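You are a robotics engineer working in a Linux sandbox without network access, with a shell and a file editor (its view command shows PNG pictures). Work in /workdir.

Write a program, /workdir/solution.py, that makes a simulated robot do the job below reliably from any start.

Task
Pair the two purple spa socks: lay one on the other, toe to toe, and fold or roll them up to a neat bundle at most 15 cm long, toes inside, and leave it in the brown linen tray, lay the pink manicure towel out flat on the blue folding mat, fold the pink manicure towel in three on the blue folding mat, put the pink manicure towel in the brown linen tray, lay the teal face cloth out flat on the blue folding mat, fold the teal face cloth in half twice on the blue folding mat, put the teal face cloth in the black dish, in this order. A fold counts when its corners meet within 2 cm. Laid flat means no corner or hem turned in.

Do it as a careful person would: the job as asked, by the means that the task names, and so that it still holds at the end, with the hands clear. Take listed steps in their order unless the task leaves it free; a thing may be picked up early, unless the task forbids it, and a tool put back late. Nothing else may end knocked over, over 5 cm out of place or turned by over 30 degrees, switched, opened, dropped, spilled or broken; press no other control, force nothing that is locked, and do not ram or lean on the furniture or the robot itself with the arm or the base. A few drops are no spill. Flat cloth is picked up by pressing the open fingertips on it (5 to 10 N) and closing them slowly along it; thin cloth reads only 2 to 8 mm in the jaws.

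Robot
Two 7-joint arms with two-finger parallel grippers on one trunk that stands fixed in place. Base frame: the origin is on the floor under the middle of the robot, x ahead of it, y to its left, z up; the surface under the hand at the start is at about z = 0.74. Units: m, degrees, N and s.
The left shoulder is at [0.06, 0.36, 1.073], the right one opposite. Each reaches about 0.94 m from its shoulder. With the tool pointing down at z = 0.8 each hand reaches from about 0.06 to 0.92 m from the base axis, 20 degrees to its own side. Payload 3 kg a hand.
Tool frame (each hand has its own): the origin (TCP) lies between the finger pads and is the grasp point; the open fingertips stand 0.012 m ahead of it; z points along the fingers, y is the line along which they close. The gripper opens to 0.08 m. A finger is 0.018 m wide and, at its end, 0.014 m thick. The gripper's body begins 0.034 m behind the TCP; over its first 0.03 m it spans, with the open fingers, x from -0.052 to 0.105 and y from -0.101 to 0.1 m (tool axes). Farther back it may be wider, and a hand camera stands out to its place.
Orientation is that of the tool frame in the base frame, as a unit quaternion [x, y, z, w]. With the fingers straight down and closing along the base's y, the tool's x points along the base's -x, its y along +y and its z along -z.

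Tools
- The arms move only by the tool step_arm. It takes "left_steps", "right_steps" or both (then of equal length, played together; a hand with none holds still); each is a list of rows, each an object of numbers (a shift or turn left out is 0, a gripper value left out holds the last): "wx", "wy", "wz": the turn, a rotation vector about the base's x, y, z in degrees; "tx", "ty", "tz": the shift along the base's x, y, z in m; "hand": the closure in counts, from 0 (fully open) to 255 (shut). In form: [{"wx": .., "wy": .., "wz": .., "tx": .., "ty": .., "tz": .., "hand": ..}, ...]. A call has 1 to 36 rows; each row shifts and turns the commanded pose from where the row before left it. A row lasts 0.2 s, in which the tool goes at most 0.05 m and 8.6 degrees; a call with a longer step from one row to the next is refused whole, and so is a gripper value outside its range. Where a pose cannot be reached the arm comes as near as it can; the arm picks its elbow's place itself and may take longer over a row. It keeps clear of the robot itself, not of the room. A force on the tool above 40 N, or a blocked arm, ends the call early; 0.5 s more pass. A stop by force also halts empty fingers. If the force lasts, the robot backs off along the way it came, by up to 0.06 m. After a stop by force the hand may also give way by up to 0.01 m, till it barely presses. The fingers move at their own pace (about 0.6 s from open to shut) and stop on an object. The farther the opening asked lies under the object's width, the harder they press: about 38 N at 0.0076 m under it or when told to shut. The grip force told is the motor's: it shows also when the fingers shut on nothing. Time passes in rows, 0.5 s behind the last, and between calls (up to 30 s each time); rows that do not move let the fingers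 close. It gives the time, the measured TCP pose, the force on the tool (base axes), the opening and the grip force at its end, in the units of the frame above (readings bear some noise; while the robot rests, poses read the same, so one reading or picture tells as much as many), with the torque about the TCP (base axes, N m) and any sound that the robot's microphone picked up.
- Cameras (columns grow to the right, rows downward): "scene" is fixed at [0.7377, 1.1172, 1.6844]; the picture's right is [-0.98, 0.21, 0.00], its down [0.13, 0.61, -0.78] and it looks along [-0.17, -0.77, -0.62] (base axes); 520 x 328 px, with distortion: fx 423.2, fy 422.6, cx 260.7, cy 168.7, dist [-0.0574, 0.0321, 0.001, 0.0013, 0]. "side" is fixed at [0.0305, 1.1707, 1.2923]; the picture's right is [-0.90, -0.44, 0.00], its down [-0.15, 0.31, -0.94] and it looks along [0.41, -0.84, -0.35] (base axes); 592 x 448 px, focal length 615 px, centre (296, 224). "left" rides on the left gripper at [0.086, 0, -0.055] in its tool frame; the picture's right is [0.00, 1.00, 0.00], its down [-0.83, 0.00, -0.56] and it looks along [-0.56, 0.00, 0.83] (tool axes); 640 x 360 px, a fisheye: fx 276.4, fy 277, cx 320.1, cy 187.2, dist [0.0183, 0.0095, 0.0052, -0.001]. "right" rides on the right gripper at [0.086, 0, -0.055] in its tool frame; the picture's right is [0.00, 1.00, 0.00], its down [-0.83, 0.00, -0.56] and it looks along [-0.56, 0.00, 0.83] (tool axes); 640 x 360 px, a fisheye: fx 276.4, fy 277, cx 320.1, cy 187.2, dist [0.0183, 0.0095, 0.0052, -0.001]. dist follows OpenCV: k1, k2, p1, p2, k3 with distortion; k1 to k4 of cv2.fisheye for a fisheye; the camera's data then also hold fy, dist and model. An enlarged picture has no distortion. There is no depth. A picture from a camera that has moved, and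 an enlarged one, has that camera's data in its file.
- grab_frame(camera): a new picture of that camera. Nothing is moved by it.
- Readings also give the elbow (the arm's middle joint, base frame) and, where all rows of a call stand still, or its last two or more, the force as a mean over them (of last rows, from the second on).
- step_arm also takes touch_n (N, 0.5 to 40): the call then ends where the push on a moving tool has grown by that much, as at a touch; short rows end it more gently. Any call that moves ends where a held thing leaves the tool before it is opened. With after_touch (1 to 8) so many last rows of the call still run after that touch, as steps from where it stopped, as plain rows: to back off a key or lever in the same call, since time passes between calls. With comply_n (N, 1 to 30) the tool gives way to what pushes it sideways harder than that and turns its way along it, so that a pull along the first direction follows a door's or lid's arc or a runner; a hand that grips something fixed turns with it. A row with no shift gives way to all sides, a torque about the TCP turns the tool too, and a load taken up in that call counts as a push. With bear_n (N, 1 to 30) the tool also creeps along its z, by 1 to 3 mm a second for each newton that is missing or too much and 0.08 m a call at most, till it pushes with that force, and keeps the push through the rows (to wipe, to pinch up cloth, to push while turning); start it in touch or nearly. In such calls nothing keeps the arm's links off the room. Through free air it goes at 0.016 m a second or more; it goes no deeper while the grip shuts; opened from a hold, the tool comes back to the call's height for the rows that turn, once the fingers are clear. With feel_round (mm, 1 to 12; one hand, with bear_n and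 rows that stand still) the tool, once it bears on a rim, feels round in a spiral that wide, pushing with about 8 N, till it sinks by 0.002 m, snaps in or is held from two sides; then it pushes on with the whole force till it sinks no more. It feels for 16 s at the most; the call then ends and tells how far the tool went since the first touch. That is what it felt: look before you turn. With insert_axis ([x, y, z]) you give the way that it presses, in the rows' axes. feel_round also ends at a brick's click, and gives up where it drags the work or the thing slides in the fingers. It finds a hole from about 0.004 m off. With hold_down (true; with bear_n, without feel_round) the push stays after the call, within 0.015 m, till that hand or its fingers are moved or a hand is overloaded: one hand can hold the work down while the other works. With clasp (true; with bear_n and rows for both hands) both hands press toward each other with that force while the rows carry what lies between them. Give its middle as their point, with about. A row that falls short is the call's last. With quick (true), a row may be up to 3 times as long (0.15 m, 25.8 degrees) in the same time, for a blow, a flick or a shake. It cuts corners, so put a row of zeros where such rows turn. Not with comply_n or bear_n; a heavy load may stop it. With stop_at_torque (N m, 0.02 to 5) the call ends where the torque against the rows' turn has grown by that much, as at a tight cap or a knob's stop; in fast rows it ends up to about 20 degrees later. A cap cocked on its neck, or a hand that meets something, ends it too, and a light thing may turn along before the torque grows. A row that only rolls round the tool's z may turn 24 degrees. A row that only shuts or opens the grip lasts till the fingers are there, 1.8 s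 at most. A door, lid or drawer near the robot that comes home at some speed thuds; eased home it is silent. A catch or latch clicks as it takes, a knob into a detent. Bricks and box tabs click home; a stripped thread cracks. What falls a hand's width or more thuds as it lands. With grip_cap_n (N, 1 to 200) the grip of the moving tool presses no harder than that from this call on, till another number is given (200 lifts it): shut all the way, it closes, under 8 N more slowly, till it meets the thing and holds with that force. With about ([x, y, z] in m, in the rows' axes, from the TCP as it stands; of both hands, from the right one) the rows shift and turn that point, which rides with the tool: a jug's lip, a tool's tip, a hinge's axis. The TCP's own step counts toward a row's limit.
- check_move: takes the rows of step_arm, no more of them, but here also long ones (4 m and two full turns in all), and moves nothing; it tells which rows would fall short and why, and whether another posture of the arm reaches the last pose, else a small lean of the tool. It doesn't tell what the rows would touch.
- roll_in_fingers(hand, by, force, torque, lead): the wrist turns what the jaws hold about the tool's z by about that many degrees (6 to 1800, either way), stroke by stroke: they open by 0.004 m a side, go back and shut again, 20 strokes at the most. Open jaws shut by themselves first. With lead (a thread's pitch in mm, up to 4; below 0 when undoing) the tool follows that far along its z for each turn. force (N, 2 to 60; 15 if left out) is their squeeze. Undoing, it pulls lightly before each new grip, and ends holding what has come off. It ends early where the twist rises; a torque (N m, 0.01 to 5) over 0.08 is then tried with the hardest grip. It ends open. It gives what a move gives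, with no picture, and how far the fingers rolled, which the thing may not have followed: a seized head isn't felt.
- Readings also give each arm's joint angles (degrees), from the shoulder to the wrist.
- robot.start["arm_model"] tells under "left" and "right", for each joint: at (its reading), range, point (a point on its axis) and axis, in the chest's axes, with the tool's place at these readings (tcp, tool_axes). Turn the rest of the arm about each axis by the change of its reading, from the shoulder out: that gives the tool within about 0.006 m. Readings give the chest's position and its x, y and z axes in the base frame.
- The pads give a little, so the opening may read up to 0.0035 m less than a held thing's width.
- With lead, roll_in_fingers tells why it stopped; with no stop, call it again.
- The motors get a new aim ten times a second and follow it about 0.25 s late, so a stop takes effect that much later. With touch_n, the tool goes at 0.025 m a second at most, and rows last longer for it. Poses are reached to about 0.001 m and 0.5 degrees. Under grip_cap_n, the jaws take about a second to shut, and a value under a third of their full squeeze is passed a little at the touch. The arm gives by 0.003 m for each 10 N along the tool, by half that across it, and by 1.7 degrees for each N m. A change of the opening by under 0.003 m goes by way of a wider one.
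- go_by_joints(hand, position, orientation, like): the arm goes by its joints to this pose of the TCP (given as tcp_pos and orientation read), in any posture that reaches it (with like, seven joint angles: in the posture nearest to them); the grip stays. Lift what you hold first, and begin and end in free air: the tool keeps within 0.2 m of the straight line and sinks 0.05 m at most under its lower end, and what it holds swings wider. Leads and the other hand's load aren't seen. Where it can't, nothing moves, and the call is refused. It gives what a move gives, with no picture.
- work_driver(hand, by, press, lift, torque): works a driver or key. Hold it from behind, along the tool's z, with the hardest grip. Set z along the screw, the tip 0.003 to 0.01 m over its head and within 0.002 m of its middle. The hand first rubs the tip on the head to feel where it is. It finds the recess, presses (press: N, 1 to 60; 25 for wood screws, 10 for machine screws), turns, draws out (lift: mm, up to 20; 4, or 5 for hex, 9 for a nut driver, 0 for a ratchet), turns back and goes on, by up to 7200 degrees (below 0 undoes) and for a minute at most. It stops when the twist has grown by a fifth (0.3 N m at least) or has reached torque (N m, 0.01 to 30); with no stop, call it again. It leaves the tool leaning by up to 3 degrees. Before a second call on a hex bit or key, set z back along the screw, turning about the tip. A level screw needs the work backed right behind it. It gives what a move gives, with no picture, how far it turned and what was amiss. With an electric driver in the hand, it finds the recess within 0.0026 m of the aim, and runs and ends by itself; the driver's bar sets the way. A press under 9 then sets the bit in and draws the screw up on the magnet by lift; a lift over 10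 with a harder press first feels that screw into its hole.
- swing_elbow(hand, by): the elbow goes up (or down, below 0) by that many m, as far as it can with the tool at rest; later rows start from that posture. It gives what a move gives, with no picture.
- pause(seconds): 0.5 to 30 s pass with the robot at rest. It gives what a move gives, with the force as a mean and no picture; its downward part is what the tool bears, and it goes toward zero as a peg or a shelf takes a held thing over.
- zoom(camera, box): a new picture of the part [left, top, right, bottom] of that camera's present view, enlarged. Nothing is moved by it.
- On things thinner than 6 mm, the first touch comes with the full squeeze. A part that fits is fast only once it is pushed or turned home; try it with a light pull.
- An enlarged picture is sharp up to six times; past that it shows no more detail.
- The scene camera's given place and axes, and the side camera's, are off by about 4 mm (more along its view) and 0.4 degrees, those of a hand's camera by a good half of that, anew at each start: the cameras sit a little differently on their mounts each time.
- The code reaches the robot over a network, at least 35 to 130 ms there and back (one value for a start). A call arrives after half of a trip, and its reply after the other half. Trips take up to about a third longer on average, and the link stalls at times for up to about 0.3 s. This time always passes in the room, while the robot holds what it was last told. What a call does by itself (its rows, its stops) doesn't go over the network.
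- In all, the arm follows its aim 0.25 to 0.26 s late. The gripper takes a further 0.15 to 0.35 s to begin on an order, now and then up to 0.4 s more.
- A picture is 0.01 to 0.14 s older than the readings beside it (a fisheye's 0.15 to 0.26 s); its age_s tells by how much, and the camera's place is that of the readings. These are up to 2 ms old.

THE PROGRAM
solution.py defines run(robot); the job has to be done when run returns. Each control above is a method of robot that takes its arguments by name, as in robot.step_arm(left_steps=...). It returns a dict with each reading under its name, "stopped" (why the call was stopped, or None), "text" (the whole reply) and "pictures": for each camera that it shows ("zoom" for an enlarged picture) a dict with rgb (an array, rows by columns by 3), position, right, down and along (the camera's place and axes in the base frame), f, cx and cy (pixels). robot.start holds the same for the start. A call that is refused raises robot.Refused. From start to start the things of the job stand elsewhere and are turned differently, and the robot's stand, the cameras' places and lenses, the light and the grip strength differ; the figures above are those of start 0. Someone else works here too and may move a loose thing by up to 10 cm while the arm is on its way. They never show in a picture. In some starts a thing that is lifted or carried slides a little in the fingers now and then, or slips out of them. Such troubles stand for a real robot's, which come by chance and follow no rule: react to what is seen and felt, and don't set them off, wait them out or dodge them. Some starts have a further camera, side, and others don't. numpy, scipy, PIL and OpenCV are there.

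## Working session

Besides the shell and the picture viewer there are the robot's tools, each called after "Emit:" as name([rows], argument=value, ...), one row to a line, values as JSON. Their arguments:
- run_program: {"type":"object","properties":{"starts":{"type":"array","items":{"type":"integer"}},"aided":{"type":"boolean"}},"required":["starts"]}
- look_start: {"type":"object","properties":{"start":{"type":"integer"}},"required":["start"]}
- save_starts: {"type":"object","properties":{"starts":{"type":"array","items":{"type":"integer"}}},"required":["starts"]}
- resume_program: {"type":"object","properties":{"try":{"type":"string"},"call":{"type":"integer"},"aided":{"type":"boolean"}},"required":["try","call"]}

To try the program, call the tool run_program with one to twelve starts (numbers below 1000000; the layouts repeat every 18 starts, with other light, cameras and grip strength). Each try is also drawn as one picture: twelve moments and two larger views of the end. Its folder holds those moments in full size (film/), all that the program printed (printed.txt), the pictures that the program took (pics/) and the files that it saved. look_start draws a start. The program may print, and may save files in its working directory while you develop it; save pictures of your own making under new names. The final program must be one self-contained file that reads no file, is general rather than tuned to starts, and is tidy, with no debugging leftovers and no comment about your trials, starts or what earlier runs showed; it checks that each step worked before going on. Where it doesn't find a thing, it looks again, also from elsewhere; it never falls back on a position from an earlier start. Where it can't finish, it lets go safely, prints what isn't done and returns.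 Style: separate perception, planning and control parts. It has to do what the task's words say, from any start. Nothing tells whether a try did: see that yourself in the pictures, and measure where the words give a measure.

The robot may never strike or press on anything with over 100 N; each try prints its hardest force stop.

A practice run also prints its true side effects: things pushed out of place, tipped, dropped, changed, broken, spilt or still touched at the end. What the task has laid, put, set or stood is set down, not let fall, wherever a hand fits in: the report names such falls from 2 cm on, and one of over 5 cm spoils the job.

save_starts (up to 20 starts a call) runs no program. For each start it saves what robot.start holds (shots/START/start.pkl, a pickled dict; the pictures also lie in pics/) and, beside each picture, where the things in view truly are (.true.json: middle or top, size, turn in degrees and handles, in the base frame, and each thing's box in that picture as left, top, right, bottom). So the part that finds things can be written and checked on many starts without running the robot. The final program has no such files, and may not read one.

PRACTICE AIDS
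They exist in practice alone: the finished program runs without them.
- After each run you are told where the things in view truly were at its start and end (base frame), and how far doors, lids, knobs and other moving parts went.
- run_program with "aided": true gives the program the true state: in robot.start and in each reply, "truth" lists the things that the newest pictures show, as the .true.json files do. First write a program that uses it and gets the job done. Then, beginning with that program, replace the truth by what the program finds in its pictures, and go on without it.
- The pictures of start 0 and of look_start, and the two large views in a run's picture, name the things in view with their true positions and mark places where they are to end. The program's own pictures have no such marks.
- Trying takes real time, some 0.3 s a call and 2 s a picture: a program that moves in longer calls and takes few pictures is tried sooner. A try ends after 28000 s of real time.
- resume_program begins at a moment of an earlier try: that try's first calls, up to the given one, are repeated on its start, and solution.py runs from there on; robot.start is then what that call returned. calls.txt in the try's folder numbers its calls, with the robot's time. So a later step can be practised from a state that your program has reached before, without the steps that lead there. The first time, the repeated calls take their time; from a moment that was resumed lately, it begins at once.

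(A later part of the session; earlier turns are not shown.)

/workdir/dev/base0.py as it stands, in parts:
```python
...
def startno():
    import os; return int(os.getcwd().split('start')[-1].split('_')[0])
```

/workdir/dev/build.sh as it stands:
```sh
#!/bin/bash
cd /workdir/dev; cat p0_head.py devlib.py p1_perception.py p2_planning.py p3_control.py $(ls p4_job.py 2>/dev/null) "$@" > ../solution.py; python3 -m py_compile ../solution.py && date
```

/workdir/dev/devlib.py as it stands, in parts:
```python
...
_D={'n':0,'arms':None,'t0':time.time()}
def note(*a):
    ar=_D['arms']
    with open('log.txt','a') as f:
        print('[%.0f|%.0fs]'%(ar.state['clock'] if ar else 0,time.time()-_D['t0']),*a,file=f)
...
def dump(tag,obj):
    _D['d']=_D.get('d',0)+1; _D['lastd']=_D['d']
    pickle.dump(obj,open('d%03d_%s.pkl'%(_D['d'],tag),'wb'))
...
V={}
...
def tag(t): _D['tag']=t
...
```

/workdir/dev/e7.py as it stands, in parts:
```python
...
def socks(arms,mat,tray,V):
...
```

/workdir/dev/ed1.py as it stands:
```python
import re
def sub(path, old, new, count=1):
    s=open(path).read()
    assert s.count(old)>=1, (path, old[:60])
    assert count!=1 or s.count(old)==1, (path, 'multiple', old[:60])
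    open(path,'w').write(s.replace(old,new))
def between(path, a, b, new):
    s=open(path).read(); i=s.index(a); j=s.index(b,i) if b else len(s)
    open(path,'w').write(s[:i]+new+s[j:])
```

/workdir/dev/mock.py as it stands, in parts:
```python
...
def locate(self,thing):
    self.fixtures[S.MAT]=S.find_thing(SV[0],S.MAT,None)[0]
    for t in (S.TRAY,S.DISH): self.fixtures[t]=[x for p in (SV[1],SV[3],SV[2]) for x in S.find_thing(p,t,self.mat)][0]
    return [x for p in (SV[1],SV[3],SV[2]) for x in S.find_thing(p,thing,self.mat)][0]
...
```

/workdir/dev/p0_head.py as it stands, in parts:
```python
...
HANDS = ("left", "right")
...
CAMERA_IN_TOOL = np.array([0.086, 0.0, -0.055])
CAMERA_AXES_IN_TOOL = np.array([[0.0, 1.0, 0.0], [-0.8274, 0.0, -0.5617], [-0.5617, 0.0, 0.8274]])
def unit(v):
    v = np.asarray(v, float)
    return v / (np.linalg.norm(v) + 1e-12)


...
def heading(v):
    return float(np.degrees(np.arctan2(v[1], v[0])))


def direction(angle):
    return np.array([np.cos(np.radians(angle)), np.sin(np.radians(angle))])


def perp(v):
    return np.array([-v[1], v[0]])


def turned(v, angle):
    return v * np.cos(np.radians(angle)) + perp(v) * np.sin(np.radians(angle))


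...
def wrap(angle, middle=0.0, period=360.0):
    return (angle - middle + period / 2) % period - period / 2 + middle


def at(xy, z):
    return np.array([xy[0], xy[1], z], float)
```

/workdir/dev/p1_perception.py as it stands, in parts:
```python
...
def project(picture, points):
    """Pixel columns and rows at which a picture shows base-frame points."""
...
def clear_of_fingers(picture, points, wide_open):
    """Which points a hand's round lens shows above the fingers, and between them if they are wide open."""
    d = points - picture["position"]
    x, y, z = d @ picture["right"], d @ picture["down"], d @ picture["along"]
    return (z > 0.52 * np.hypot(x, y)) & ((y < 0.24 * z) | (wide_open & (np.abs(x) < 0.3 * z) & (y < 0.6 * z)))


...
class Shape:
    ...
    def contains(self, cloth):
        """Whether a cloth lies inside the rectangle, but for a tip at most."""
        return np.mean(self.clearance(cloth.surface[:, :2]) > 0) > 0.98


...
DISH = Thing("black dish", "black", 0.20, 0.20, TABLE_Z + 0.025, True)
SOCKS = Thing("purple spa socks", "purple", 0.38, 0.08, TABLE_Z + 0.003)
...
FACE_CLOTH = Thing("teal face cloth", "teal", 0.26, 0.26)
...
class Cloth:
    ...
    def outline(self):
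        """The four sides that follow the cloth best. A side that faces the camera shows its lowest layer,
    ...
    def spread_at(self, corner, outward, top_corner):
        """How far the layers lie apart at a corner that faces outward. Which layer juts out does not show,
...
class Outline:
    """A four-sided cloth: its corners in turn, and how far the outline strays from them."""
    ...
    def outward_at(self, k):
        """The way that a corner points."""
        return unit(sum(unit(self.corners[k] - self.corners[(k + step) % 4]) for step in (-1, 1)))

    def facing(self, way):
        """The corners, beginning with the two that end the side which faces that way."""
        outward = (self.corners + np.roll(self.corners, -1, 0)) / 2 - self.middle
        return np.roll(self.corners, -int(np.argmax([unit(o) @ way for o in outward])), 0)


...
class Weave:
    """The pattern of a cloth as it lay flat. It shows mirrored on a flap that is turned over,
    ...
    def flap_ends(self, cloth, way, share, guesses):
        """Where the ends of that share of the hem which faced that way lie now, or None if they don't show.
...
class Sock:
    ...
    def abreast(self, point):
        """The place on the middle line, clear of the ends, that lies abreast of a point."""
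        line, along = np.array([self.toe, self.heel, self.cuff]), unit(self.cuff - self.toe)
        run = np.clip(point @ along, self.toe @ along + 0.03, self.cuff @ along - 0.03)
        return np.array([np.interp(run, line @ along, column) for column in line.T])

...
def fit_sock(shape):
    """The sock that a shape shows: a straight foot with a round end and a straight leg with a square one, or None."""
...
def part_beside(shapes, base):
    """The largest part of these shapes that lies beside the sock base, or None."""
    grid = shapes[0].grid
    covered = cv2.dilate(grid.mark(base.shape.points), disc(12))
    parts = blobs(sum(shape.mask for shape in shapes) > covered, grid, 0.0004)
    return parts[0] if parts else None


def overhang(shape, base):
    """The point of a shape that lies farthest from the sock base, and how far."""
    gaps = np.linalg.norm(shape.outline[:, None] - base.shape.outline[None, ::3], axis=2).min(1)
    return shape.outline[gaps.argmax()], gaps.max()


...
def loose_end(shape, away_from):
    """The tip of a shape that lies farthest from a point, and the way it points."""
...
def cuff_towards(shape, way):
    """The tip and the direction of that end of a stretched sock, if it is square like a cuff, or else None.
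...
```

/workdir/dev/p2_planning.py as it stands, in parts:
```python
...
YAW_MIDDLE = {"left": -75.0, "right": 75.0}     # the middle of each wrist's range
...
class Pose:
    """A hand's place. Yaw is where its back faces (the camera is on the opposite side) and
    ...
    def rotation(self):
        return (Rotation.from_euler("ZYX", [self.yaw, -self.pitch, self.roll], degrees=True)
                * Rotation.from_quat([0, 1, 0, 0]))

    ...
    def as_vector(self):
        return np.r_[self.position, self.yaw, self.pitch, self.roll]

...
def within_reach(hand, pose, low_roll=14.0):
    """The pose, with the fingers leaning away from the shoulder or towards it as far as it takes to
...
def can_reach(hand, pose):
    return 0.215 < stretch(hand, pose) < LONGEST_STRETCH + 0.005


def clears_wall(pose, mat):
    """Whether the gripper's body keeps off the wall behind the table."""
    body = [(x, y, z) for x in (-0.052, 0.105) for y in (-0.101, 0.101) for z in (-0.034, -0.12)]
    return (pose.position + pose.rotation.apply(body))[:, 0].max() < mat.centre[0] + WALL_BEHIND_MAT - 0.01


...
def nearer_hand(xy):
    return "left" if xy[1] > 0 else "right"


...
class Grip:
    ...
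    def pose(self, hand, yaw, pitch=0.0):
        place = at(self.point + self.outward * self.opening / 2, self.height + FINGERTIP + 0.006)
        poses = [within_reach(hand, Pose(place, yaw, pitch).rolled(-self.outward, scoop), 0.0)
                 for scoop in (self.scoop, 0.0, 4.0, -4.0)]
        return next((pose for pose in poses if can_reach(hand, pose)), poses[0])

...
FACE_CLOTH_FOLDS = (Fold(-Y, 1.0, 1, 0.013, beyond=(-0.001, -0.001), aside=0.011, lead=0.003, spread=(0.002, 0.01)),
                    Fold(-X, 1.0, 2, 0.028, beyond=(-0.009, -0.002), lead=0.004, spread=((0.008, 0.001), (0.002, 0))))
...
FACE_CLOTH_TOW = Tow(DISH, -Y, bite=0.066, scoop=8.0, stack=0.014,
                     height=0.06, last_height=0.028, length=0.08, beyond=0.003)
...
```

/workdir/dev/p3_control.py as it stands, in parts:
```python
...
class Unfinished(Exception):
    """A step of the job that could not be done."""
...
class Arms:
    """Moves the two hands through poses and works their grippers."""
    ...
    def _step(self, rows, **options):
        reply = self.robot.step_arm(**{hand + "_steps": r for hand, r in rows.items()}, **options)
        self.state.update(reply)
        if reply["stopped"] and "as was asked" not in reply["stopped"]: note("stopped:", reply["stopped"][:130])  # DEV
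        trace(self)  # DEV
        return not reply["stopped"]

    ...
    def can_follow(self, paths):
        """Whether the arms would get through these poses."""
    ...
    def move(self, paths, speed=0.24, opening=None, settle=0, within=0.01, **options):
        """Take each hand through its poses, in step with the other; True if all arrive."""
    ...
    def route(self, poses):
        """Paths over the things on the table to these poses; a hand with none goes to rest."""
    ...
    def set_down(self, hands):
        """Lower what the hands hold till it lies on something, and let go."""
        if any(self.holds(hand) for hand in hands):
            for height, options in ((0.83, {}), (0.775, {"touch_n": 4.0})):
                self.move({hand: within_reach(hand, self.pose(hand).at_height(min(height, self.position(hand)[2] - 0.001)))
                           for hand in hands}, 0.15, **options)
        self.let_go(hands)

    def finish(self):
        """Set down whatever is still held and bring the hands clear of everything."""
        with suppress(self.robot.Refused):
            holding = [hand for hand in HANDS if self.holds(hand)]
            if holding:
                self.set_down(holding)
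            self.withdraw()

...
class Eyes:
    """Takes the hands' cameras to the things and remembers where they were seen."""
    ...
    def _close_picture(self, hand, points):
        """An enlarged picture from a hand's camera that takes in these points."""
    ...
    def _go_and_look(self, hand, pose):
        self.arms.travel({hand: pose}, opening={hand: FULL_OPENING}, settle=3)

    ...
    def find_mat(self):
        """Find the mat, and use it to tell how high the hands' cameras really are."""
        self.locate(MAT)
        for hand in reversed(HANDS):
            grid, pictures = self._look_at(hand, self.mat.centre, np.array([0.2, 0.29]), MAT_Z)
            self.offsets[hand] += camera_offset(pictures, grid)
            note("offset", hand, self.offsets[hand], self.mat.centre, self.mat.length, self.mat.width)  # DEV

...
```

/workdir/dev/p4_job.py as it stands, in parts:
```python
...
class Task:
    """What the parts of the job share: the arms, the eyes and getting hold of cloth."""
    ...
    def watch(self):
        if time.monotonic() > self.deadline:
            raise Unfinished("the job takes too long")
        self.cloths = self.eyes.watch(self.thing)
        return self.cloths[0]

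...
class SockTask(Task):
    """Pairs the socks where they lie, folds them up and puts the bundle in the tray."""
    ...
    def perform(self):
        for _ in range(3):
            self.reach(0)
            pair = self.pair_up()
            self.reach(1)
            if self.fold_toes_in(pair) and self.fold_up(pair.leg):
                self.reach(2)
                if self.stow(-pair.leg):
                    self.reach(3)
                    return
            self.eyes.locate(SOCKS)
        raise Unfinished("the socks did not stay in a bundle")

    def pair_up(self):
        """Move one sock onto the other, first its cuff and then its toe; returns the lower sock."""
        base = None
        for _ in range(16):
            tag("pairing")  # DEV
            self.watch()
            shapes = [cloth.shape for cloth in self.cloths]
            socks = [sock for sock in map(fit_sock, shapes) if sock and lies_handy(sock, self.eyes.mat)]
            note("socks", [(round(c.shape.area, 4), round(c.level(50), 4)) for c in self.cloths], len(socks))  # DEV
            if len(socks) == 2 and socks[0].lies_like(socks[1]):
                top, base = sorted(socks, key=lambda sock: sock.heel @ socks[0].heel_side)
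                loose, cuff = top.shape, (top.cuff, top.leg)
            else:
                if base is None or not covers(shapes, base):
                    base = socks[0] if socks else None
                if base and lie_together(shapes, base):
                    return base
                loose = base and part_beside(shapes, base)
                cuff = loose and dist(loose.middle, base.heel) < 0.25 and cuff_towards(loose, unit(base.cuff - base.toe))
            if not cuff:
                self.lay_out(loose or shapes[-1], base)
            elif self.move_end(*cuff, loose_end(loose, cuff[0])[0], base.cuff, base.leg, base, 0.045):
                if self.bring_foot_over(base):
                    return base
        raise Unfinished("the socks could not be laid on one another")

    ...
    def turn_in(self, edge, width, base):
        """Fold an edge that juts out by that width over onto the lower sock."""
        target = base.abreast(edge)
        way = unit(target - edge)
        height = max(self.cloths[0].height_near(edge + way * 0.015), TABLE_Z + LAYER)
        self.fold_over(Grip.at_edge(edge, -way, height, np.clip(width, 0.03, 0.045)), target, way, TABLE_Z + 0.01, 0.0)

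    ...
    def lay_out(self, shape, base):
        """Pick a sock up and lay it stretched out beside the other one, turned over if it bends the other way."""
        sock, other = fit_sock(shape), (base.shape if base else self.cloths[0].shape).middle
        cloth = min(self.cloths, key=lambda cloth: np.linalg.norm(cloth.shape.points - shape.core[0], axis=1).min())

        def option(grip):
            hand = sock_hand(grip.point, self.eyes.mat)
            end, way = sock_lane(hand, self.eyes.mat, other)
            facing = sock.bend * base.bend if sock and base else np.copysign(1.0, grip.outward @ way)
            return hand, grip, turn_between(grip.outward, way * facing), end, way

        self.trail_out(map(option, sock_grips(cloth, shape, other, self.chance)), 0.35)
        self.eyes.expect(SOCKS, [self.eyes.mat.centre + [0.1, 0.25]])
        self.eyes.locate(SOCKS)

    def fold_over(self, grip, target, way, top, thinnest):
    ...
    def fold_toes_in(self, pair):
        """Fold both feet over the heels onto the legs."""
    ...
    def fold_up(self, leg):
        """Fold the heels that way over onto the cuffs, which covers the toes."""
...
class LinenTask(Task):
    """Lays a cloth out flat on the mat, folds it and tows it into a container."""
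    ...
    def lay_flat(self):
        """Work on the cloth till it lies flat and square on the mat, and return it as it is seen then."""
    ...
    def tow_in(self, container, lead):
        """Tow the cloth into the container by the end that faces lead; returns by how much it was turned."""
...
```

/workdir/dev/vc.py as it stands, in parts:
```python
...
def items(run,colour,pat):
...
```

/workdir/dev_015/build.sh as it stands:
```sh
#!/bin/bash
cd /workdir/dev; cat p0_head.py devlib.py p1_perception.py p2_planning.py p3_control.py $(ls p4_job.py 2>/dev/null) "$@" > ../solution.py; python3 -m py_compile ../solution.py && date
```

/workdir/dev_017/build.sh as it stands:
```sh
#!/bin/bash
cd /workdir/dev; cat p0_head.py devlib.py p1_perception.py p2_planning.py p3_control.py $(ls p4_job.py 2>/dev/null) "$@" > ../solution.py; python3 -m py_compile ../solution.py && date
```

```bash
cd /workdir/dev; cat > /tmp/e31.py <<'E'
import sys; sys.path.insert(0,'/tmp')
from ed1 import *
P4='p4_job.py'
sub(P4,'''            tag("pairing")  # DEV
            self.watch()''','''            self.eyes.locate(SOCKS)
            tag("pairing")  # DEV
            self.watch()''')
sub(P4,'''[0.1, 0.25]])
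        self.eyes.locate(SOCKS)
''','''[0.1, 0.25]])
''')
sub(P4,'''                    return
            self.eyes.locate(SOCKS)
''','''                    return
''')
E
python3 /tmp/e31.py
cat > r19.py <<'E'
_w=Task.watch
def _watch(self):
    if time.time()-_D['t0']>4300: raise Unfinished('time cap')
    if self.thing is SOCKS and self.arms.state['clock']>480: raise Unfinished('sock cap')
    return _w(self)
Task.watch=_watch
_carry=Arms.carry
def _c(self,paths,speed,settle=0):
    if V.pop('swing',0):
        V['n']=V.get('n',0)+1
        if V['slip'] and V['n']==V['slip'][0]:
            self.move({h:p[:V['slip'][1]] for h,p in paths.items()},speed,within=0.05); self._step({h:[{'hand':100}]*2 for h in paths}); note('SLIP',V['slip'])
            self.set_down(list(paths)); return False
    return _carry(self,paths,speed,settle)
Arms.carry=_c
_sw=sock_swing
def sock_swing(*a):
    V['swing']=1; return _sw(*a)
def side_view(t,corner,u,label,back,up):
    arms,eyes=t.arms,t.eyes; P=at(corner,0.754); hand=nearer_hand(corner+Y*0.1); cam=P+at(u*back,up); n=0
    for yaw in sorted(np.arange(-150,151,10)+YAW_MIDDLE[hand],key=lambda y:abs(wrap(y-heading(-u)))):
        q=Pose(np.zeros(3),float(yaw)); q=within_reach(hand,replace(q,position=cam-q.rotation.apply(CAMERA_IN_TOOL)))
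        ax=q.rotation.apply(CAMERA_AXES_IN_TOOL); lens=dict(eyes.lenses[hand],position=q.position+q.rotation.apply(CAMERA_IN_TOOL),right=ax[0],down=ax[1],along=ax[2])
        pts=np.array([P+at(u*a+perp(u)*b,0) for a in (-.035,.03) for b in (-.04,.04)]); uu,vv=project(lens,P)
        if not (can_reach(hand,q) and clears_wall(q,eyes.mat) and 50<uu<590 and 30<vv<340 and clear_of_fingers(lens,P,True)): continue
        n+=1
        if n>3: break
        if not arms.can_follow(arms.route({hand:q})): continue
        eyes._go_and_look(hand,q); p=eyes._close_picture(hand,pts)
        dump('side',(p,corner,u,label)); note('SIDE',label,_D['lastd']); return
    note('SIDE none',label)
def inspect(t,turn,label):
    cloth,fold=t.cloths[0],t.folds[-1]; way=turned(fold.way,turn); now=Outline(cloth.outline.facing(way),0)
    ends=t.weave.flap_ends(cloth,fold.way,0.5,now.corners[[3,2]])
    if ends is None: note('INSPECT',label,None); return False
    note('INSPECT',label,'spread %.4f'%cloth.spread_at(now.corners[3],now.outward_at(3),ends[0]),'turn',round(turn),'ends',ends.round(4).tolist(),'corners',now.corners.round(4).tolist(),'stray %.4f'%cloth.outline.stray)
    ux=unit(now.corners[3]-now.corners[0]); uy=unit(now.corners[3]-now.corners[2]); back,up=(0.165,0.12) if label=='mat' else (0.125,0.125)
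    side_view(t,ends[0],perp(ux)*np.sign(perp(ux)@uy),label+'_alongX',back,up)
    side_view(t,ends[0],perp(uy)*np.sign(perp(uy)@ux),label+'_alongY',back,up)
    return True
def run(robot):
    s=startno(); k=[99,97,96,90,91,92,93,94,95,98,100,101].index(s) if s>89 else 1
    V['slip']=None if k==0 else (1+k%2,1+(k//2)%3)
    arms=Arms(robot); eyes=Eyes(robot,arms)
    try:
        eyes.find_mat(); socks=SockTask(arms,eyes)
        pair=socks.pair_up(); note('PAIRED'); note('BUNDLED',socks.fold_toes_in(pair) and socks.fold_up(pair.leg))
    except Exception: note(traceback.format_exc())
    try:
        t=LinenTask(arms,eyes,FACE_CLOTH,FACE_CLOTH_FOLDS,FACE_CLOTH_TOW)
        for cycle in range(9):
            if time.time()-_D['t0']>3700: break
            note('CYCLE',cycle); t.weave=Weave(t.lay_flat()); note('FLAT',_D['lastd'])
            if not t.fold(t.folds[0]): continue
            note('HALF',_D['lastd']); note('SECOND',t.fold(t.folds[1]),_D['lastd'])
            if not inspect(t,0.0,'mat'): continue
            dish=eyes.locate(DISH); turn=t.tow_in(dish,t.tow.lead); tag('stowed'); t.watch(); note('TOWED',dish.contains(t.cloths[0]),_D['lastd'])
            inspect(t,turn,'dish')
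    except Exception: note(traceback.format_exc())
    arms.finish(); note('END')
E
./build.sh r19.py; cat mock.py | head -70; (NOADJ=1 timeout 60 python3 mock.py 72 019_start72 2>&1 | cut -c1-200 | head -60)
```

```text
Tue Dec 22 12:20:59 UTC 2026
"""Dry run of solution.py with a kinematic stand-in; looks replay stored pictures."""
import sys,os,pickle,glob,numpy as np,shutil
from scipy.spatial.transform import Rotation as R
class Fake:
    class Refused(Exception): pass
    def __init__(s,n):
        s.start=pickle.load(open('/workdir/shots/%d/start.pkl'%(n%18),'rb')); s.s={k:v for k,v in s.start.items() if k!='pictures'}; s.calls=0
    def step_arm(s,**k):
        s.calls+=1
        for h in ('left','right'):
            rows=k.get(h+'_steps') or []; assert len(rows)<=36
            for r in rows:
                t=np.array([r.get(a,0) for a in ('tx','ty','tz')]); w=np.array([r.get(a,0) for a in ('wx','wy','wz')])
                assert np.linalg.norm(t)<=0.0501 and np.linalg.norm(w)<=8.6,(t,w)
                s.s[h+'_tcp_pos']=list(s.s[h+'_tcp_pos']+t); s.s[h+'_orientation']=list((R.from_rotvec(w,degrees=True)*R.from_quat(s.s[h+'_orientation'])).as_quat())
                if 'hand' in r: s.s[h+'_opening']=max(0.009,0.08*(1-r['hand']/255))
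            if rows: s.s[h+'_wrist_force']=[0,0,k.get('bear_n',0)]; s.s[h+'_grip_force']=30; n=len(rows)
        s.s['clock']+=n*0.2+0.5
        return dict(s.s,stopped=None,text='',pictures={})
    def check_move(s,**k):
        assert all(len(v)<=36 for v in k.values()),[len(v) for v in k.values()]
        return {'text':'every row is in reach'}
    def swing_elbow(s,**k): return dict(s.s)
    def go_by_joints(s,**k): return dict(s.s)
    def grab_frame(s,camera): return {'pictures':{camera:s.start['pictures'][camera]}}
    def zoom(s,camera,box): return {'pictures':{'zoom':s.start['pictures'][camera]}}
n=int(sys.argv[1]); d='/tmp/mock_start%d'%n; shutil.rmtree(d,ignore_errors=True); os.makedirs(d); os.chdir(d)
sys.path.insert(0,'/workdir'); import solution as S
Q={}
for a in sys.argv[2:]:
    for f in sorted(glob.glob('/workdir/runs/%s/d*.pkl'%a)):
        c=f.rsplit('_',1)[1][:-4]
        if c in S.COLOURS: Q.setdefault(c,[]).append(f)
SV=pickle.load(open('/workdir/runs/009_start%d/d001_survey.pkl'%(n%18 if n%18<12 else 0),'rb'))
def locate(self,thing):
    self.fixtures[S.MAT]=S.find_thing(SV[0],S.MAT,None)[0]
    for t in (S.TRAY,S.DISH): self.fixtures[t]=[x for p in (SV[1],SV[3],SV[2]) for x in S.find_thing(p,t,self.mat)][0]
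    return [x for p in (SV[1],SV[3],SV[2]) for x in S.find_thing(p,thing,self.mat)][0]
def watch(self,thing,stereo=True):
    self._look_at("left",self.mat.centre,np.array([0.2,0.2]),0.745); colour=thing.colour
    f=Q[colour].pop(0) if len(Q[colour])>1 else Q[colour][0]; S.note('  <',f[-24:])
    p,m,h,z=pickle.load(open(f,'rb')); S._D['T']=[np.zeros((4,3))]; return S.see_cloths(p,S.Grid(m,np.array(h),0.001),z,colour)
S.Eyes.locate=locate; S.Eyes.watch=watch; S.Eyes.shift_of=lambda *a:np.zeros(2); S.Arms.elbow_lean=lambda *a:0
if os.environ.get("NOADJ"): S.LinenTask.adjust_flap=lambda *a:True
r=Fake(n); S.run(r); print(open('log.txt').read()); print('calls',r.calls)
  the socks are 12.6 cm long
[4|1s] offset right 0.0 [ 0.48   -0.0345] 0.48 0.339
[9|1s] offset left 0.0 [ 0.48   -0.0345] 0.48 0.339
[12|1s]   < _start72/d002_purple.pkl
[12|1s] socks [(0.0291, 0.7476), (0.029, 0.7478)] 2
[20|1s] pinch {'left': (0.7615, 0.009, 30, 7.0)}
[34|1s]   < _start72/d003_purple.pkl
[34|1s] loose 0.0102825 (array([0.465 , 0.4661]), np.float64(0.11314437813541699)) toe True [0.0709 0.1237] False
[41|1s] pinch {'left': (0.7615, 0.009, 30, 7.0)}
[45|1s] SLIP (2, 1)
[51|1s]   < _start72/d004_purple.pkl
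[51|2s] PAIRED
[59|2s] pinch {'left': (0.765, 0.009, 30, 7.0)}
[69|2s]   < _start72/d005_purple.pkl
[69|2s] half 0.2228978992585777 0.09821943783777314
[77|2s] pinch {'left': (0.773, 0.009, 30, 7.0)}
[86|2s]   < _start72/d006_purple.pkl
[86|2s] bundle 1 0.12581239307441866 0.11063697392095691 0.788809297323227 0.7975121823698282
[86|2s] BUNDLED True
[86|2s] CYCLE 0
[89|2s]   < 19_start72/d046_teal.pkl
[89|2s] flat? 0.346 [0.1   0.21  0.145 0.192] stray 0.0377 ridge 0.0299 base 0.7610 [0, 94, 27, 8, 0, 0, 4, 1]
[89|2s] skip left [ 0.7941 -0.0858]
[89|2s] trail out right [ 0.8069 -0.122 ] 7.0 -138 [0.4925 0.1338]
[97|2s] pinch {'right': (0.8062, 0.009, 30, 7.0)}
[115|2s]   < 19_start72/d047_teal.pkl
[115|2s] flat? 0.348 [0.094 0.217 0.148 0.189] stray 0.0397 ridge 0.0304 base 0.7604 [0, 97, 27, 1, 0, 3, 0]
[115|2s] trail out left [ 0.7926 -0.0839] 7.0 91 [ 0.4925 -0.1338]
[123|2s] pinch {'left': (0.7696, 0.009, 30, 7.0)}
[139|2s]   < 19_start72/d048_teal.pkl
[139|2s] flat? 0.442 [0.127 0.208 0.142 0.301] stray 0.0286 ridge 0.0280 base 0.7566 [77, 0, 0, 16, 7]
[139|2s] trail out left [0.5541 0.0198] 7.0 -140 [ 0.4925 -0.1338]
[145|2s] pinch {'left': (0.7691, 0.009, 30, 7.0)}
[165|2s]   < 19_start72/d049_teal.pkl
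[165|2s] flat? 0.457 [0.132 0.238 0.111 0.277] stray 0.0254 ridge 0.0262 base 0.7571 [77, 6, 8, 3, 0]
[165|2s] trail out left [0.5546 0.0184] 7.0 -140 [ 0.4925 -0.1338]
[171|2s] pinch {'left': (0.7691, 0.009, 30, 7.0)}
[190|2s]   < 19_start72/d050_teal.pkl
[190|3s] flat? 0.501 [0.186 0.352 0.106 0.207] stray 0.0331 ridge 0.0257 base 0.7541 [84, 81, 22, 16, 4]
[198|3s] pinch {'left': (0.7715, 0.009, 30, 7.0), 'right': (0.788, 0.009, 30, 7.0)}
[202|3s] laying 0.242 -90 [-1. -0.]
[216|3s]   < 19_start72/d051_teal.pkl
[216|3s] flat? 0.458 [0.127 0.192 0.345 0.154] stray 1.0000 ridge 0.0283 base 0.7542 [22, 88, 87, 0, 38]
[216|3s] trail out left [0.395  0.0964] 7.0 -140 [ 0.4925 -0.1338]
[222|3s] pinch {'left': (0.7851, 0.009, 30, 7.0)}
[242|3s]   < 19_start72/d052_teal.pkl
[242|3s] flat? 0.402 [0.334 0.174 0.13  0.138] stray 0.0276 ridge 0.0276 base 0.7603 [0, 12, 3]
[242|3s] trail out left [ 0.4591 -0.017 ] 7.0 140 [ 0.4925 -0.1338]
[251|3s] pinch {'left': (0.7898, 0.009, 30, 7.0)}
[267|3s]   < 19_start72/d053_teal.pkl
[267|3s] flat? 0.448 [0.204 0.159 0.338 0.101] stray 0.0208 ridge 0.0339 base 0.7541 [94, 2]
[267|3s] trail out left [0.4767 0.0468] 7.0 140 [ 0.4925 -0.1338]
[277|3s] pinch {'left': (0.7749, 0.009, 30, 7.0)}
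[294|3s]   < 19_start72/d054_teal.pkl
[294|4s] flat? 0.581 [0.254 0.246 0.253 0.251] stray 1.0000 ridge 0.0195 base 0.7539 [92, 10, 37, 6, 2]
[304|4s] pinch {'left': (0.7831, 0.009, 30, 7.0), 'right': (0.7691, 0.009, 30, 7.0)}
[308|4s] laying 0.244 -140 [-1. -0.]
[322|4s]   < 19_start72/d055_teal.pkl
[322|4s] flat? 0.669 [0.151 0.231 0.235 0.24 ] stray 0.0183 ridge 0.0257 base 0.7523 [84, 8, 64, 0, 0]
[322|4s] no option [array([ 0.5516, -0.0701]), array([0.46  , 0.0782])]
```

```bash
cd /workdir/dev; cat > /tmp/rt.py <<'E'
def run(robot):
    arms=Arms(robot); eyes=Eyes(robot,arms); eyes.find_mat(); socks=SockTask(arms,eyes); V['slip']=None
    socks.watch(); s=[fit_sock(c.shape) for c in socks.cloths]; top,base=sorted(s,key=lambda k:k.heel@s[0].heel_side)
    lo=part_beside([c.shape for c in socks.cloths],base); cf=cuff_towards(lo,unit(base.cuff-base.toe)); note('cuff',cf,top.cuff,top.leg,loose_end(lo,cf[0]),top.toe)
    socks.watch(); lo=part_beside([socks.cloths[0].shape],base); e,w=overhang(lo,base); note(e,w,base.abreast(e),base.toe,base.heel,base.cuff); socks.turn_in(e,w,base)
    t=LinenTask(arms,eyes,FACE_CLOTH,FACE_CLOTH_FOLDS,FACE_CLOTH_TOW)
    for c,us,b in (((0.62,0.12),(0,90),(0.165,0.12)),((0.85,-0.30),(-20,70,25,115,160),(0.125,0.125))):
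        for u in us: side_view(t,np.array(c),direction(u),str(u),*b); note({h:arms.pose(h).as_vector() for h in HANDS})
    t.watch(); t.weave=Weave(t.cloths[0]); t.weave.flap_ends=lambda c,w,s,g:g; inspect(t,0.0,'mat')
E
./build.sh r19.py /tmp/rt.py; timeout 60 python3 mock.py 72 019_start72 2>&1 | cut -c1-220 | tail -40; ./build.sh r19.py
```

```text
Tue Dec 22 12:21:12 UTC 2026
[4|1s] offset right 0.0 [ 0.48   -0.0345] 0.48 0.339
[9|1s] offset left 0.0 [ 0.48   -0.0345] 0.48 0.339
[12|1s]   < _start72/d002_purple.pkl
[12|1s] cuff (array([0.6944, 0.4962]), array([0.8985, 0.439 ])) [0.6886 0.4987] [0.8504 0.5262] (array([0.3379, 0.474 ]), array([-0.9238,  0.3829])) [0.3418 0.4724]
[16|1s]   < _start72/d003_purple.pkl
[16|1s] [0.465  0.4661] 0.11314437813541699 [0.4687 0.2944] [0.3429 0.3561] [0.5182 0.2702] [0.6903 0.3635]
[23|1s] pinch {'left': (0.7673, 0.009, 30, 7.0)}
[34|1s] SIDE 0 1
[34|1s] {'left': array([   0.6993,    0.1275,    0.819 , -185.    ,   -0.    ,    0.    ]), 'right': array([ 0.42, -0.46,  1.08, 30.  , -0.  ,  0.  ])}
[38|1s] SIDE 90 2
[38|1s] {'left': array([  0.6125,   0.1993,   0.819 , -95.    ,  -0.    ,   0.    ]), 'right': array([ 0.42, -0.46,  1.08, 30.  , -0.  ,  0.  ])}
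[38|1s] SIDE none -20
[38|1s] {'left': array([  0.6125,   0.1993,   0.819 , -95.    ,  -0.    ,   0.    ]), 'right': array([ 0.42, -0.46,  1.08, 30.  , -0.  ,  0.  ])}
[44|1s] SIDE 70 3
[44|1s] {'left': array([  0.42,   0.46,   1.08, -30.  ,  -0.  ,   0.  ]), 'right': array([  0.8319,  -0.2433,   0.824 , 225.    ,  -0.    ,   0.    ])}
[44|1s] SIDE none 25
[44|1s] {'left': array([  0.42,   0.46,   1.08, -30.  ,  -0.  ,   0.  ]), 'right': array([  0.8319,  -0.2433,   0.824 , 225.    ,  -0.    ,   0.    ])}
[53|1s] SIDE 115 4
[53|1s] {'left': array([  0.42,   0.46,   1.08, -30.  ,  -0.  ,  -0.  ]), 'right': array([  0.8335,  -0.2647,   0.824 , -65.    ,  -0.    ,   0.    ])}
[56|1s] SIDE 160 5
[56|1s] {'left': array([  0.42,   0.46,   1.08, -30.  ,   0.  ,   0.  ]), 'right': array([  0.8105,  -0.2936,   0.824 , -25.    ,  -0.    ,   0.    ])}
[61|1s]   < 19_start72/d046_teal.pkl
[61|1s] INSPECT mat spread 0.0577 turn 0 ends [[0.9136, -0.0294], [0.8098, -0.1909]] corners [[0.8159, -0.0062], [0.6687, -0.156], [0.8098, -0.1909], [0.9136, -0.0294]] stray 0.0377
[61|1s] SIDE none mat_alongX
[61|1s] SIDE none mat_alongY

calls 23
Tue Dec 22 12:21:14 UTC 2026
```

Emit:
run_program(starts=[99,97,96,90,91,92,93,94,95,98,100,101], aided=true)

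```text
start 99: the program ran to its end; ended at 1270 s after 743 calls; force stops 0; side effects: none; picture: runs/024_start99/film.png
truly, at the start (base frame, m): brown linen tray top [0.425, -0.445, 0.744], turned -90.0 degrees; purple spa sock middle [0.471, 0.444, 0.743]; purple spa sock middle [0.469, 0.319, 0.743]; pink manicure towel middle [0.773, 0.176, 0.762]; blue folding mat top [0.43, -0.03, 0.743], turned -90.0 degrees; teal face cloth middle [0.775, -0.063, 0.757]; black dish top [0.725, -0.402, 0.744], turned 14.0 degrees; brown linen tray middle [0.425, -0.445, 0.755], turned -90.0 degrees; black dish middle [0.725, -0.402, 0.752], turned 14.0 degrees
truly, at the end (base frame, m): brown linen tray top [0.425, -0.445, 0.744], turned -90.0 degrees; purple spa sock middle [0.609, 0.346, 0.757]; purple spa sock middle [0.603, 0.355, 0.755]; pink manicure towel middle [0.773, 0.176, 0.762]; blue folding mat top [0.43, -0.03, 0.743], turned -90.0 degrees; teal face cloth middle [0.725, -0.403, 0.758]; black dish top [0.725, -0.402, 0.744], turned 14.0 degrees; brown linen tray middle [0.425, -0.445, 0.755], turned -90.0 degrees
  the socks are 12.1 cm long
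  the flap lies 0.3 cm from its place
  the flap lies 0.5 cm from its place
  the flap lies 0.6 cm from its place
  the flap lies 0.8 cm from its place
  the flap lies 0.5 cm from its place
  the flap lies 0.9 cm from its place

start 97: the program ran to its end; ended at 1306 s after 780 calls; force stops 0; side effects: none; picture: runs/024_start97/film.png
truly, at the start (base frame, m): brown linen tray top [0.432, -0.414, 0.744], turned 180.0 degrees; purple spa sock middle [0.521, 0.494, 0.743]; purple spa sock middle [0.52, 0.369, 0.743]; pink manicure towel middle [0.762, 0.193, 0.763]; blue folding mat top [0.48, 0.02, 0.743], turned -90.0 degrees; teal face cloth middle [0.754, -0.056, 0.757]; black dish top [0.804, -0.343, 0.744], turned 165.0 degrees; black dish middle [0.804, -0.343, 0.752], turned 165.0 degrees; brown linen tray middle [0.432, -0.414, 0.755], turned 180.0 degrees
truly, at the end (base frame, m): brown linen tray top [0.432, -0.414, 0.744], turned 180.0 degrees; purple spa sock middle [0.516, 0.427, 0.747]; purple spa sock middle [0.514, 0.386, 0.743]; pink manicure towel middle [0.762, 0.193, 0.763]; blue folding mat top [0.48, 0.02, 0.743], turned -90.0 degrees; teal face cloth middle [0.592, 0.069, 0.756]; black dish top [0.804, -0.343, 0.744], turned 165.0 degrees; brown linen tray middle [0.432, -0.414, 0.755], turned 180.0 degrees
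  the flap lies 0.3 cm from its place
  the flap lies 0.8 cm from its place
  the flap lies 0.5 cm from its place
  the flap lies 1.0 cm from its place
  the flap lies 0.3 cm from its place

start 96: the program ran to its end; ended at 1090 s after 621 calls; force stops 0; side effects: none; picture: runs/024_start96/film.png
truly, at the start (base frame, m): brown linen tray top [0.425, -0.445, 0.744], turned -90.0 degrees; purple spa sock middle [0.471, 0.444, 0.743]; purple spa sock middle [0.47, 0.319, 0.743]; pink manicure towel middle [0.766, 0.172, 0.763]; blue folding mat top [0.43, -0.03, 0.743], turned -90.0 degrees; teal face cloth middle [0.714, -0.106, 0.758]; black dish top [0.792, -0.381, 0.744], turned -144.0 degrees; brown linen tray middle [0.425, -0.445, 0.755], turned -90.0 degrees; black dish middle [0.792, -0.381, 0.752], turned -144.0 degrees
truly, at the end (base frame, m): brown linen tray top [0.425, -0.445, 0.744], turned -90.0 degrees; purple spa sock middle [0.455, 0.317, 0.746]; purple spa sock middle [0.455, 0.485, 0.746]; pink manicure towel middle [0.766, 0.172, 0.763]; blue folding mat top [0.43, -0.03, 0.743], turned -90.0 degrees; teal face cloth middle [0.787, -0.381, 0.759]; black dish top [0.792, -0.381, 0.744], turned -144.0 degrees; brown linen tray middle [0.425, -0.445, 0.755], turned -90.0 degrees
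  the flap lies 0.5 cm from its place
  the flap lies 1.7 cm from its place
  the flap lies 0.5 cm from its place
  the flap lies 0.8 cm from its place

start 90: the program ran to its end; ended at 1072 s after 622 calls; force stops 0; side effects: none; picture: runs/024_start90/film.png
truly, at the start (base frame, m): brown linen tray top [0.469, -0.494, 0.744], turned 6.0 degrees; purple spa sock middle [0.521, 0.444, 0.743]; purple spa sock middle [0.52, 0.319, 0.743]; pink manicure towel middle [0.761, 0.143, 0.763]; blue folding mat top [0.48, -0.03, 0.743], turned -90.0 degrees; teal face cloth middle [0.805, -0.108, 0.759]; black dish top [0.798, -0.37, 0.744], turned 60.0 degrees; brown linen tray middle [0.469, -0.494, 0.755], turned 6.0 degrees; black dish middle [0.798, -0.37, 0.752], turned 60.0 degrees
truly, at the end (base frame, m): brown linen tray top [0.469, -0.494, 0.744], turned 6.0 degrees; purple spa sock middle [0.652, 0.544, 0.765]; purple spa sock middle [0.655, 0.545, 0.761]; pink manicure towel middle [0.761, 0.145, 0.762]; blue folding mat top [0.48, -0.03, 0.743], turned -90.0 degrees; teal face cloth middle [0.478, 0.078, 0.75]; black dish top [0.798, -0.37, 0.744], turned 60.0 degrees; brown linen tray middle [0.469, -0.494, 0.755], turned 6.0 degrees
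  the socks are 12.5 cm long
  the flap lies 0.7 cm from its place
  the flap lies 0.7 cm from its place
  the flap lies 1.9 cm from its place

start 91: the program ran to its end; ended at 1245 s after 753 calls; force stops 0; side effects: none; picture: runs/024_start91/film.png
truly, at the start (base frame, m): brown linen tray top [0.425, -0.445, 0.744], turned -90.0 degrees; purple spa sock middle [0.471, 0.444, 0.743]; purple spa sock middle [0.469, 0.319, 0.743]; pink manicure towel middle [0.711, 0.144, 0.763]; blue folding mat top [0.43, -0.03, 0.743], turned -90.0 degrees; teal face cloth middle [0.704, -0.082, 0.758]; black dish top [0.79, -0.332, 0.744], turned 136.0 degrees; brown linen tray middle [0.425, -0.445, 0.755], turned -90.0 degrees; black dish middle [0.79, -0.332, 0.752], turned 136.0 degrees
truly, at the end (base frame, m): brown linen tray top [0.425, -0.445, 0.744], turned -90.0 degrees; purple spa sock middle [0.606, 0.364, 0.759]; purple spa sock middle [0.597, 0.376, 0.756]; pink manicure towel middle [0.711, 0.145, 0.76]; blue folding mat top [0.43, -0.03, 0.743], turned -90.0 degrees; teal face cloth middle [0.787, -0.333, 0.76]; black dish top [0.79, -0.332, 0.744], turned 136.0 degrees; brown linen tray middle [0.425, -0.445, 0.755], turned -90.0 degrees
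  the socks are 12.2 cm long
  the flap lies 0.5 cm from its place
  the flap lies 0.7 cm from its place
  the flap lies 2.0 cm from its place
  the flap lies 0.5 cm from its place
  the flap lies 0.6 cm from its place

start 92: the program ran to its end; ended at 1253 s after 788 calls; force stops 2, the hardest at 40 N; side effects: none; picture: runs/024_start92/film.png
truly, at the start (base frame, m): brown linen tray top [0.457, -0.391, 0.744], turned -179.0 degrees; purple spa sock middle [0.521, 0.494, 0.743]; purple spa sock middle [0.52, 0.369, 0.743]; pink manicure towel middle [0.818, 0.235, 0.762]; blue folding mat top [0.48, 0.02, 0.743], turned -90.0 degrees; teal face cloth middle [0.793, -0.073, 0.757]; black dish top [0.815, -0.354, 0.744], turned -90.0 degrees; black dish middle [0.815, -0.354, 0.752], turned -90.0 degrees; brown linen tray middle [0.457, -0.391, 0.755], turned -179.0 degrees
truly, at the end (base frame, m): brown linen tray top [0.457, -0.391, 0.744], turned -179.0 degrees; purple spa sock middle [0.517, 0.305, 0.748]; purple spa sock middle [0.523, 0.372, 0.743]; pink manicure towel middle [0.818, 0.235, 0.762]; blue folding mat top [0.48, 0.02, 0.743], turned -90.0 degrees; teal face cloth middle [0.812, -0.356, 0.758]; black dish top [0.815, -0.354, 0.744], turned -90.0 degrees; brown linen tray middle [0.457, -0.391, 0.755], turned -179.0 degrees
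  the flap lies 0.4 cm from its place
  the flap lies 0.5 cm from its place
  the flap lies 0.6 cm from its place
  the flap lies 1.2 cm from its place

start 93: the program ran to its end; ended at 1313 s after 767 calls; force stops 2, the hardest at 40 N; side effects: none; picture: runs/024_start93/film.png
truly, at the start (base frame, m): brown linen tray top [0.425, -0.545, 0.744], turned -90.0 degrees; purple spa sock middle [0.471, 0.344, 0.743]; purple spa sock middle [0.47, 0.219, 0.743]; pink manicure towel middle [0.711, 0.043, 0.763]; blue folding mat top [0.43, -0.13, 0.743], turned -90.0 degrees; teal face cloth middle [0.718, -0.186, 0.757]; black dish top [0.782, -0.42, 0.744], turned 93.0 degrees; brown linen tray middle [0.425, -0.545, 0.755], turned -90.0 degrees; black dish middle [0.782, -0.42, 0.752], turned 93.0 degrees
truly, at the end (base frame, m): brown linen tray top [0.425, -0.545, 0.744], turned -90.0 degrees; purple spa sock middle [0.618, 0.27, 0.759]; purple spa sock middle [0.614, 0.277, 0.758]; pink manicure towel middle [0.713, 0.046, 0.76]; blue folding mat top [0.43, -0.13, 0.743], turned -90.0 degrees; teal face cloth middle [0.783, -0.408, 0.758]; black dish top [0.782, -0.42, 0.744], turned 93.0 degrees; brown linen tray middle [0.425, -0.545, 0.755], turned -90.0 degrees
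  the flap lies 0.3 cm from its place
  the flap lies 0.4 cm from its place
  the flap lies 0.3 cm from its place
  the flap lies 0.2 cm from its place
  the flap lies 0.5 cm from its place
  the flap lies 0.9 cm from its place

start 94: the program ran to its end; ended at 1188 s after 726 calls; force stops 0; side effects: none; picture: runs/024_start94/film.png
truly, at the start (base frame, m): brown linen tray top [0.425, -0.445, 0.744], turned -90.0 degrees; purple spa sock middle [0.471, 0.444, 0.743]; purple spa sock middle [0.47, 0.319, 0.743]; pink manicure towel middle [0.711, 0.143, 0.763]; blue folding mat top [0.43, -0.03, 0.743], turned -90.0 degrees; teal face cloth middle [0.725, -0.109, 0.759]; black dish top [0.751, -0.37, 0.744], turned -158.0 degrees; black dish middle [0.751, -0.37, 0.752], turned -158.0 degrees; brown linen tray middle [0.425, -0.445, 0.755], turned -90.0 degrees
truly, at the end (base frame, m): brown linen tray top [0.425, -0.445, 0.744], turned -90.0 degrees; purple spa sock middle [0.467, 0.487, 0.746]; purple spa sock middle [0.478, 0.327, 0.743]; pink manicure towel middle [0.71, 0.145, 0.761]; blue folding mat top [0.43, -0.03, 0.743], turned -90.0 degrees; teal face cloth middle [0.755, -0.373, 0.759]; black dish top [0.751, -0.37, 0.744], turned -158.0 degrees; brown linen tray middle [0.425, -0.445, 0.755], turned -90.0 degrees
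  the flap lies 0.3 cm from its place
  the flap lies 0.6 cm from its place
  the flap lies 0.3 cm from its place
  the flap lies 1.1 cm from its place
  the flap lies 0.3 cm from its place
  the flap lies 0.9 cm from its place

start 95: the program ran to its end; ended at 1235 s after 713 calls; force stops 0; side effects: none; picture: runs/024_start95/film.png
truly, at the start (base frame, m): brown linen tray top [0.425, -0.445, 0.744], turned -90.0 degrees; purple spa sock middle [0.471, 0.444, 0.743]; purple spa sock middle [0.47, 0.319, 0.743]; pink manicure towel middle [0.711, 0.143, 0.763]; blue folding mat top [0.43, -0.03, 0.743], turned -90.0 degrees; teal face cloth middle [0.73, -0.115, 0.758]; black dish top [0.754, -0.412, 0.744], turned -109.0 degrees; brown linen tray middle [0.425, -0.445, 0.755], turned -90.0 degrees
truly, at the end (base frame, m): brown linen tray top [0.425, -0.445, 0.744], turned -90.0 degrees; purple spa sock middle [0.613, 0.357, 0.76]; purple spa sock middle [0.611, 0.364, 0.758]; pink manicure towel middle [0.711, 0.145, 0.761]; blue folding mat top [0.43, -0.03, 0.743], turned -90.0 degrees; teal face cloth middle [0.751, -0.406, 0.76]; black dish top [0.754, -0.412, 0.744], turned -109.0 degrees; brown linen tray middle [0.425, -0.445, 0.755], turned -90.0 degrees
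  the socks are 12.3 cm long
  the flap lies 2.3 cm from its place
  the flap lies 0.3 cm from its place
  the flap lies 2.1 cm from its place
  the flap lies 1.0 cm from its place
  the flap lies 0.9 cm from its place
  the flap lies 0.3 cm from its place
  the flap lies 1.4 cm from its place

start 98: the program ran to its end; ended at 1407 s after 869 calls; force stops 0; side effects: none; picture: runs/024_start98/film.png
truly, at the start (base frame, m): brown linen tray top [0.425, -0.395, 0.744], turned -90.0 degrees; purple spa sock middle [0.471, 0.494, 0.743]; purple spa sock middle [0.469, 0.369, 0.743]; pink manicure towel middle [0.711, 0.194, 0.763]; blue folding mat top [0.43, 0.02, 0.743], turned -90.0 degrees; teal face cloth middle [0.718, -0.035, 0.757]; black dish top [0.754, -0.255, 0.744], turned 102.0 degrees; black dish middle [0.754, -0.255, 0.752], turned 102.0 degrees; brown linen tray middle [0.425, -0.395, 0.755], turned -90.0 degrees
truly, at the end (base frame, m): brown linen tray top [0.425, -0.395, 0.744], turned -90.0 degrees; purple spa sock middle [0.563, 0.335, 0.754]; purple spa sock middle [0.538, 0.369, 0.748]; pink manicure towel middle [0.711, 0.194, 0.763]; blue folding mat top [0.43, 0.02, 0.743], turned -90.0 degrees; teal face cloth middle [0.755, -0.259, 0.758]; black dish top [0.754, -0.255, 0.744], turned 102.0 degrees; brown linen tray middle [0.425, -0.395, 0.755], turned -90.0 degrees
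  the flap lies 0.4 cm from its place
  the flap lies 1.7 cm from its place
  the flap lies 0.3 cm from its place
  the flap lies 0.8 cm from its place
  the flap lies 0.8 cm from its place
  the flap lies 1.1 cm from its place
  the flap lies 0.1 cm from its place
  the flap lies 1.2 cm from its place
  the flap lies 0.5 cm from its place
  the flap lies 1.1 cm from its place

start 100: the program ran to its end; ended at 1432 s after 868 calls; force stops 0; side effects: none; picture: runs/024_start100/film.png
truly, at the start (base frame, m): brown linen tray top [0.397, -0.439, 0.744], turned 4.0 degrees; purple spa sock middle [0.471, 0.494, 0.743]; purple spa sock middle [0.47, 0.369, 0.743]; pink manicure towel middle [0.764, 0.185, 0.762]; blue folding mat top [0.43, 0.02, 0.743], turned -90.0 degrees; teal face cloth middle [0.718, -0.036, 0.757]; black dish top [0.719, -0.265, 0.744], turned 98.0 degrees; brown linen tray middle [0.397, -0.439, 0.755], turned 4.0 degrees; black dish middle [0.719, -0.265, 0.752], turned 98.0 degrees
truly, at the end (base frame, m): brown linen tray top [0.397, -0.439, 0.744], turned 4.0 degrees; purple spa sock middle [0.613, 0.411, 0.757]; purple spa sock middle [0.606, 0.424, 0.756]; pink manicure towel middle [0.764, 0.185, 0.762]; blue folding mat top [0.43, 0.02, 0.743], turned -90.0 degrees; teal face cloth middle [0.436, 0.071, 0.752]; black dish top [0.719, -0.265, 0.744], turned 98.0 degrees; brown linen tray middle [0.397, -0.439, 0.755], turned 4.0 degrees
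  the socks are 12.3 cm long
  the flap lies 0.6 cm from its place
  the flap lies 0.4 cm from its place
  the flap lies 0.3 cm from its place
  the flap lies 0.5 cm from its place
  the flap lies 0.7 cm from its place
  the flap lies 0.5 cm from its place
  the flap lies 0.5 cm from its place

start 101: the program ran to its end; ended at 1128 s after 694 calls; force stops 0; side effects: none; picture: runs/024_start101/film.png
truly, at the start (base frame, m): brown linen tray top [0.425, -0.445, 0.744], turned -90.0 degrees; purple spa sock middle [0.471, 0.444, 0.743]; purple spa sock middle [0.469, 0.319, 0.743]; pink manicure towel middle [0.711, 0.144, 0.763]; blue folding mat top [0.43, -0.03, 0.743], turned -90.0 degrees; teal face cloth middle [0.758, -0.076, 0.757]; black dish top [0.744, -0.333, 0.744], turned -88.0 degrees; brown linen tray middle [0.425, -0.445, 0.755], turned -90.0 degrees; black dish middle [0.744, -0.333, 0.752], turned -88.0 degrees
truly, at the end (base frame, m): brown linen tray top [0.425, -0.445, 0.744], turned -90.0 degrees; purple spa sock middle [0.598, 0.349, 0.758]; purple spa sock middle [0.6, 0.354, 0.758]; pink manicure towel middle [0.71, 0.147, 0.76]; blue folding mat top [0.43, -0.03, 0.743], turned -90.0 degrees; teal face cloth middle [0.745, -0.326, 0.759]; black dish top [0.744, -0.333, 0.744], turned -88.0 degrees; brown linen tray middle [0.425, -0.445, 0.755], turned -90.0 degrees
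  the socks are 13.2 cm long
  the flap lies 0.3 cm from its place
  the flap lies 0.5 cm from its place
  the flap lies 0.7 cm from its place
  the flap lies 0.5 cm from its place
  the flap lies 0.4 cm from its place
  the flap lies 0.8 cm from its place
```

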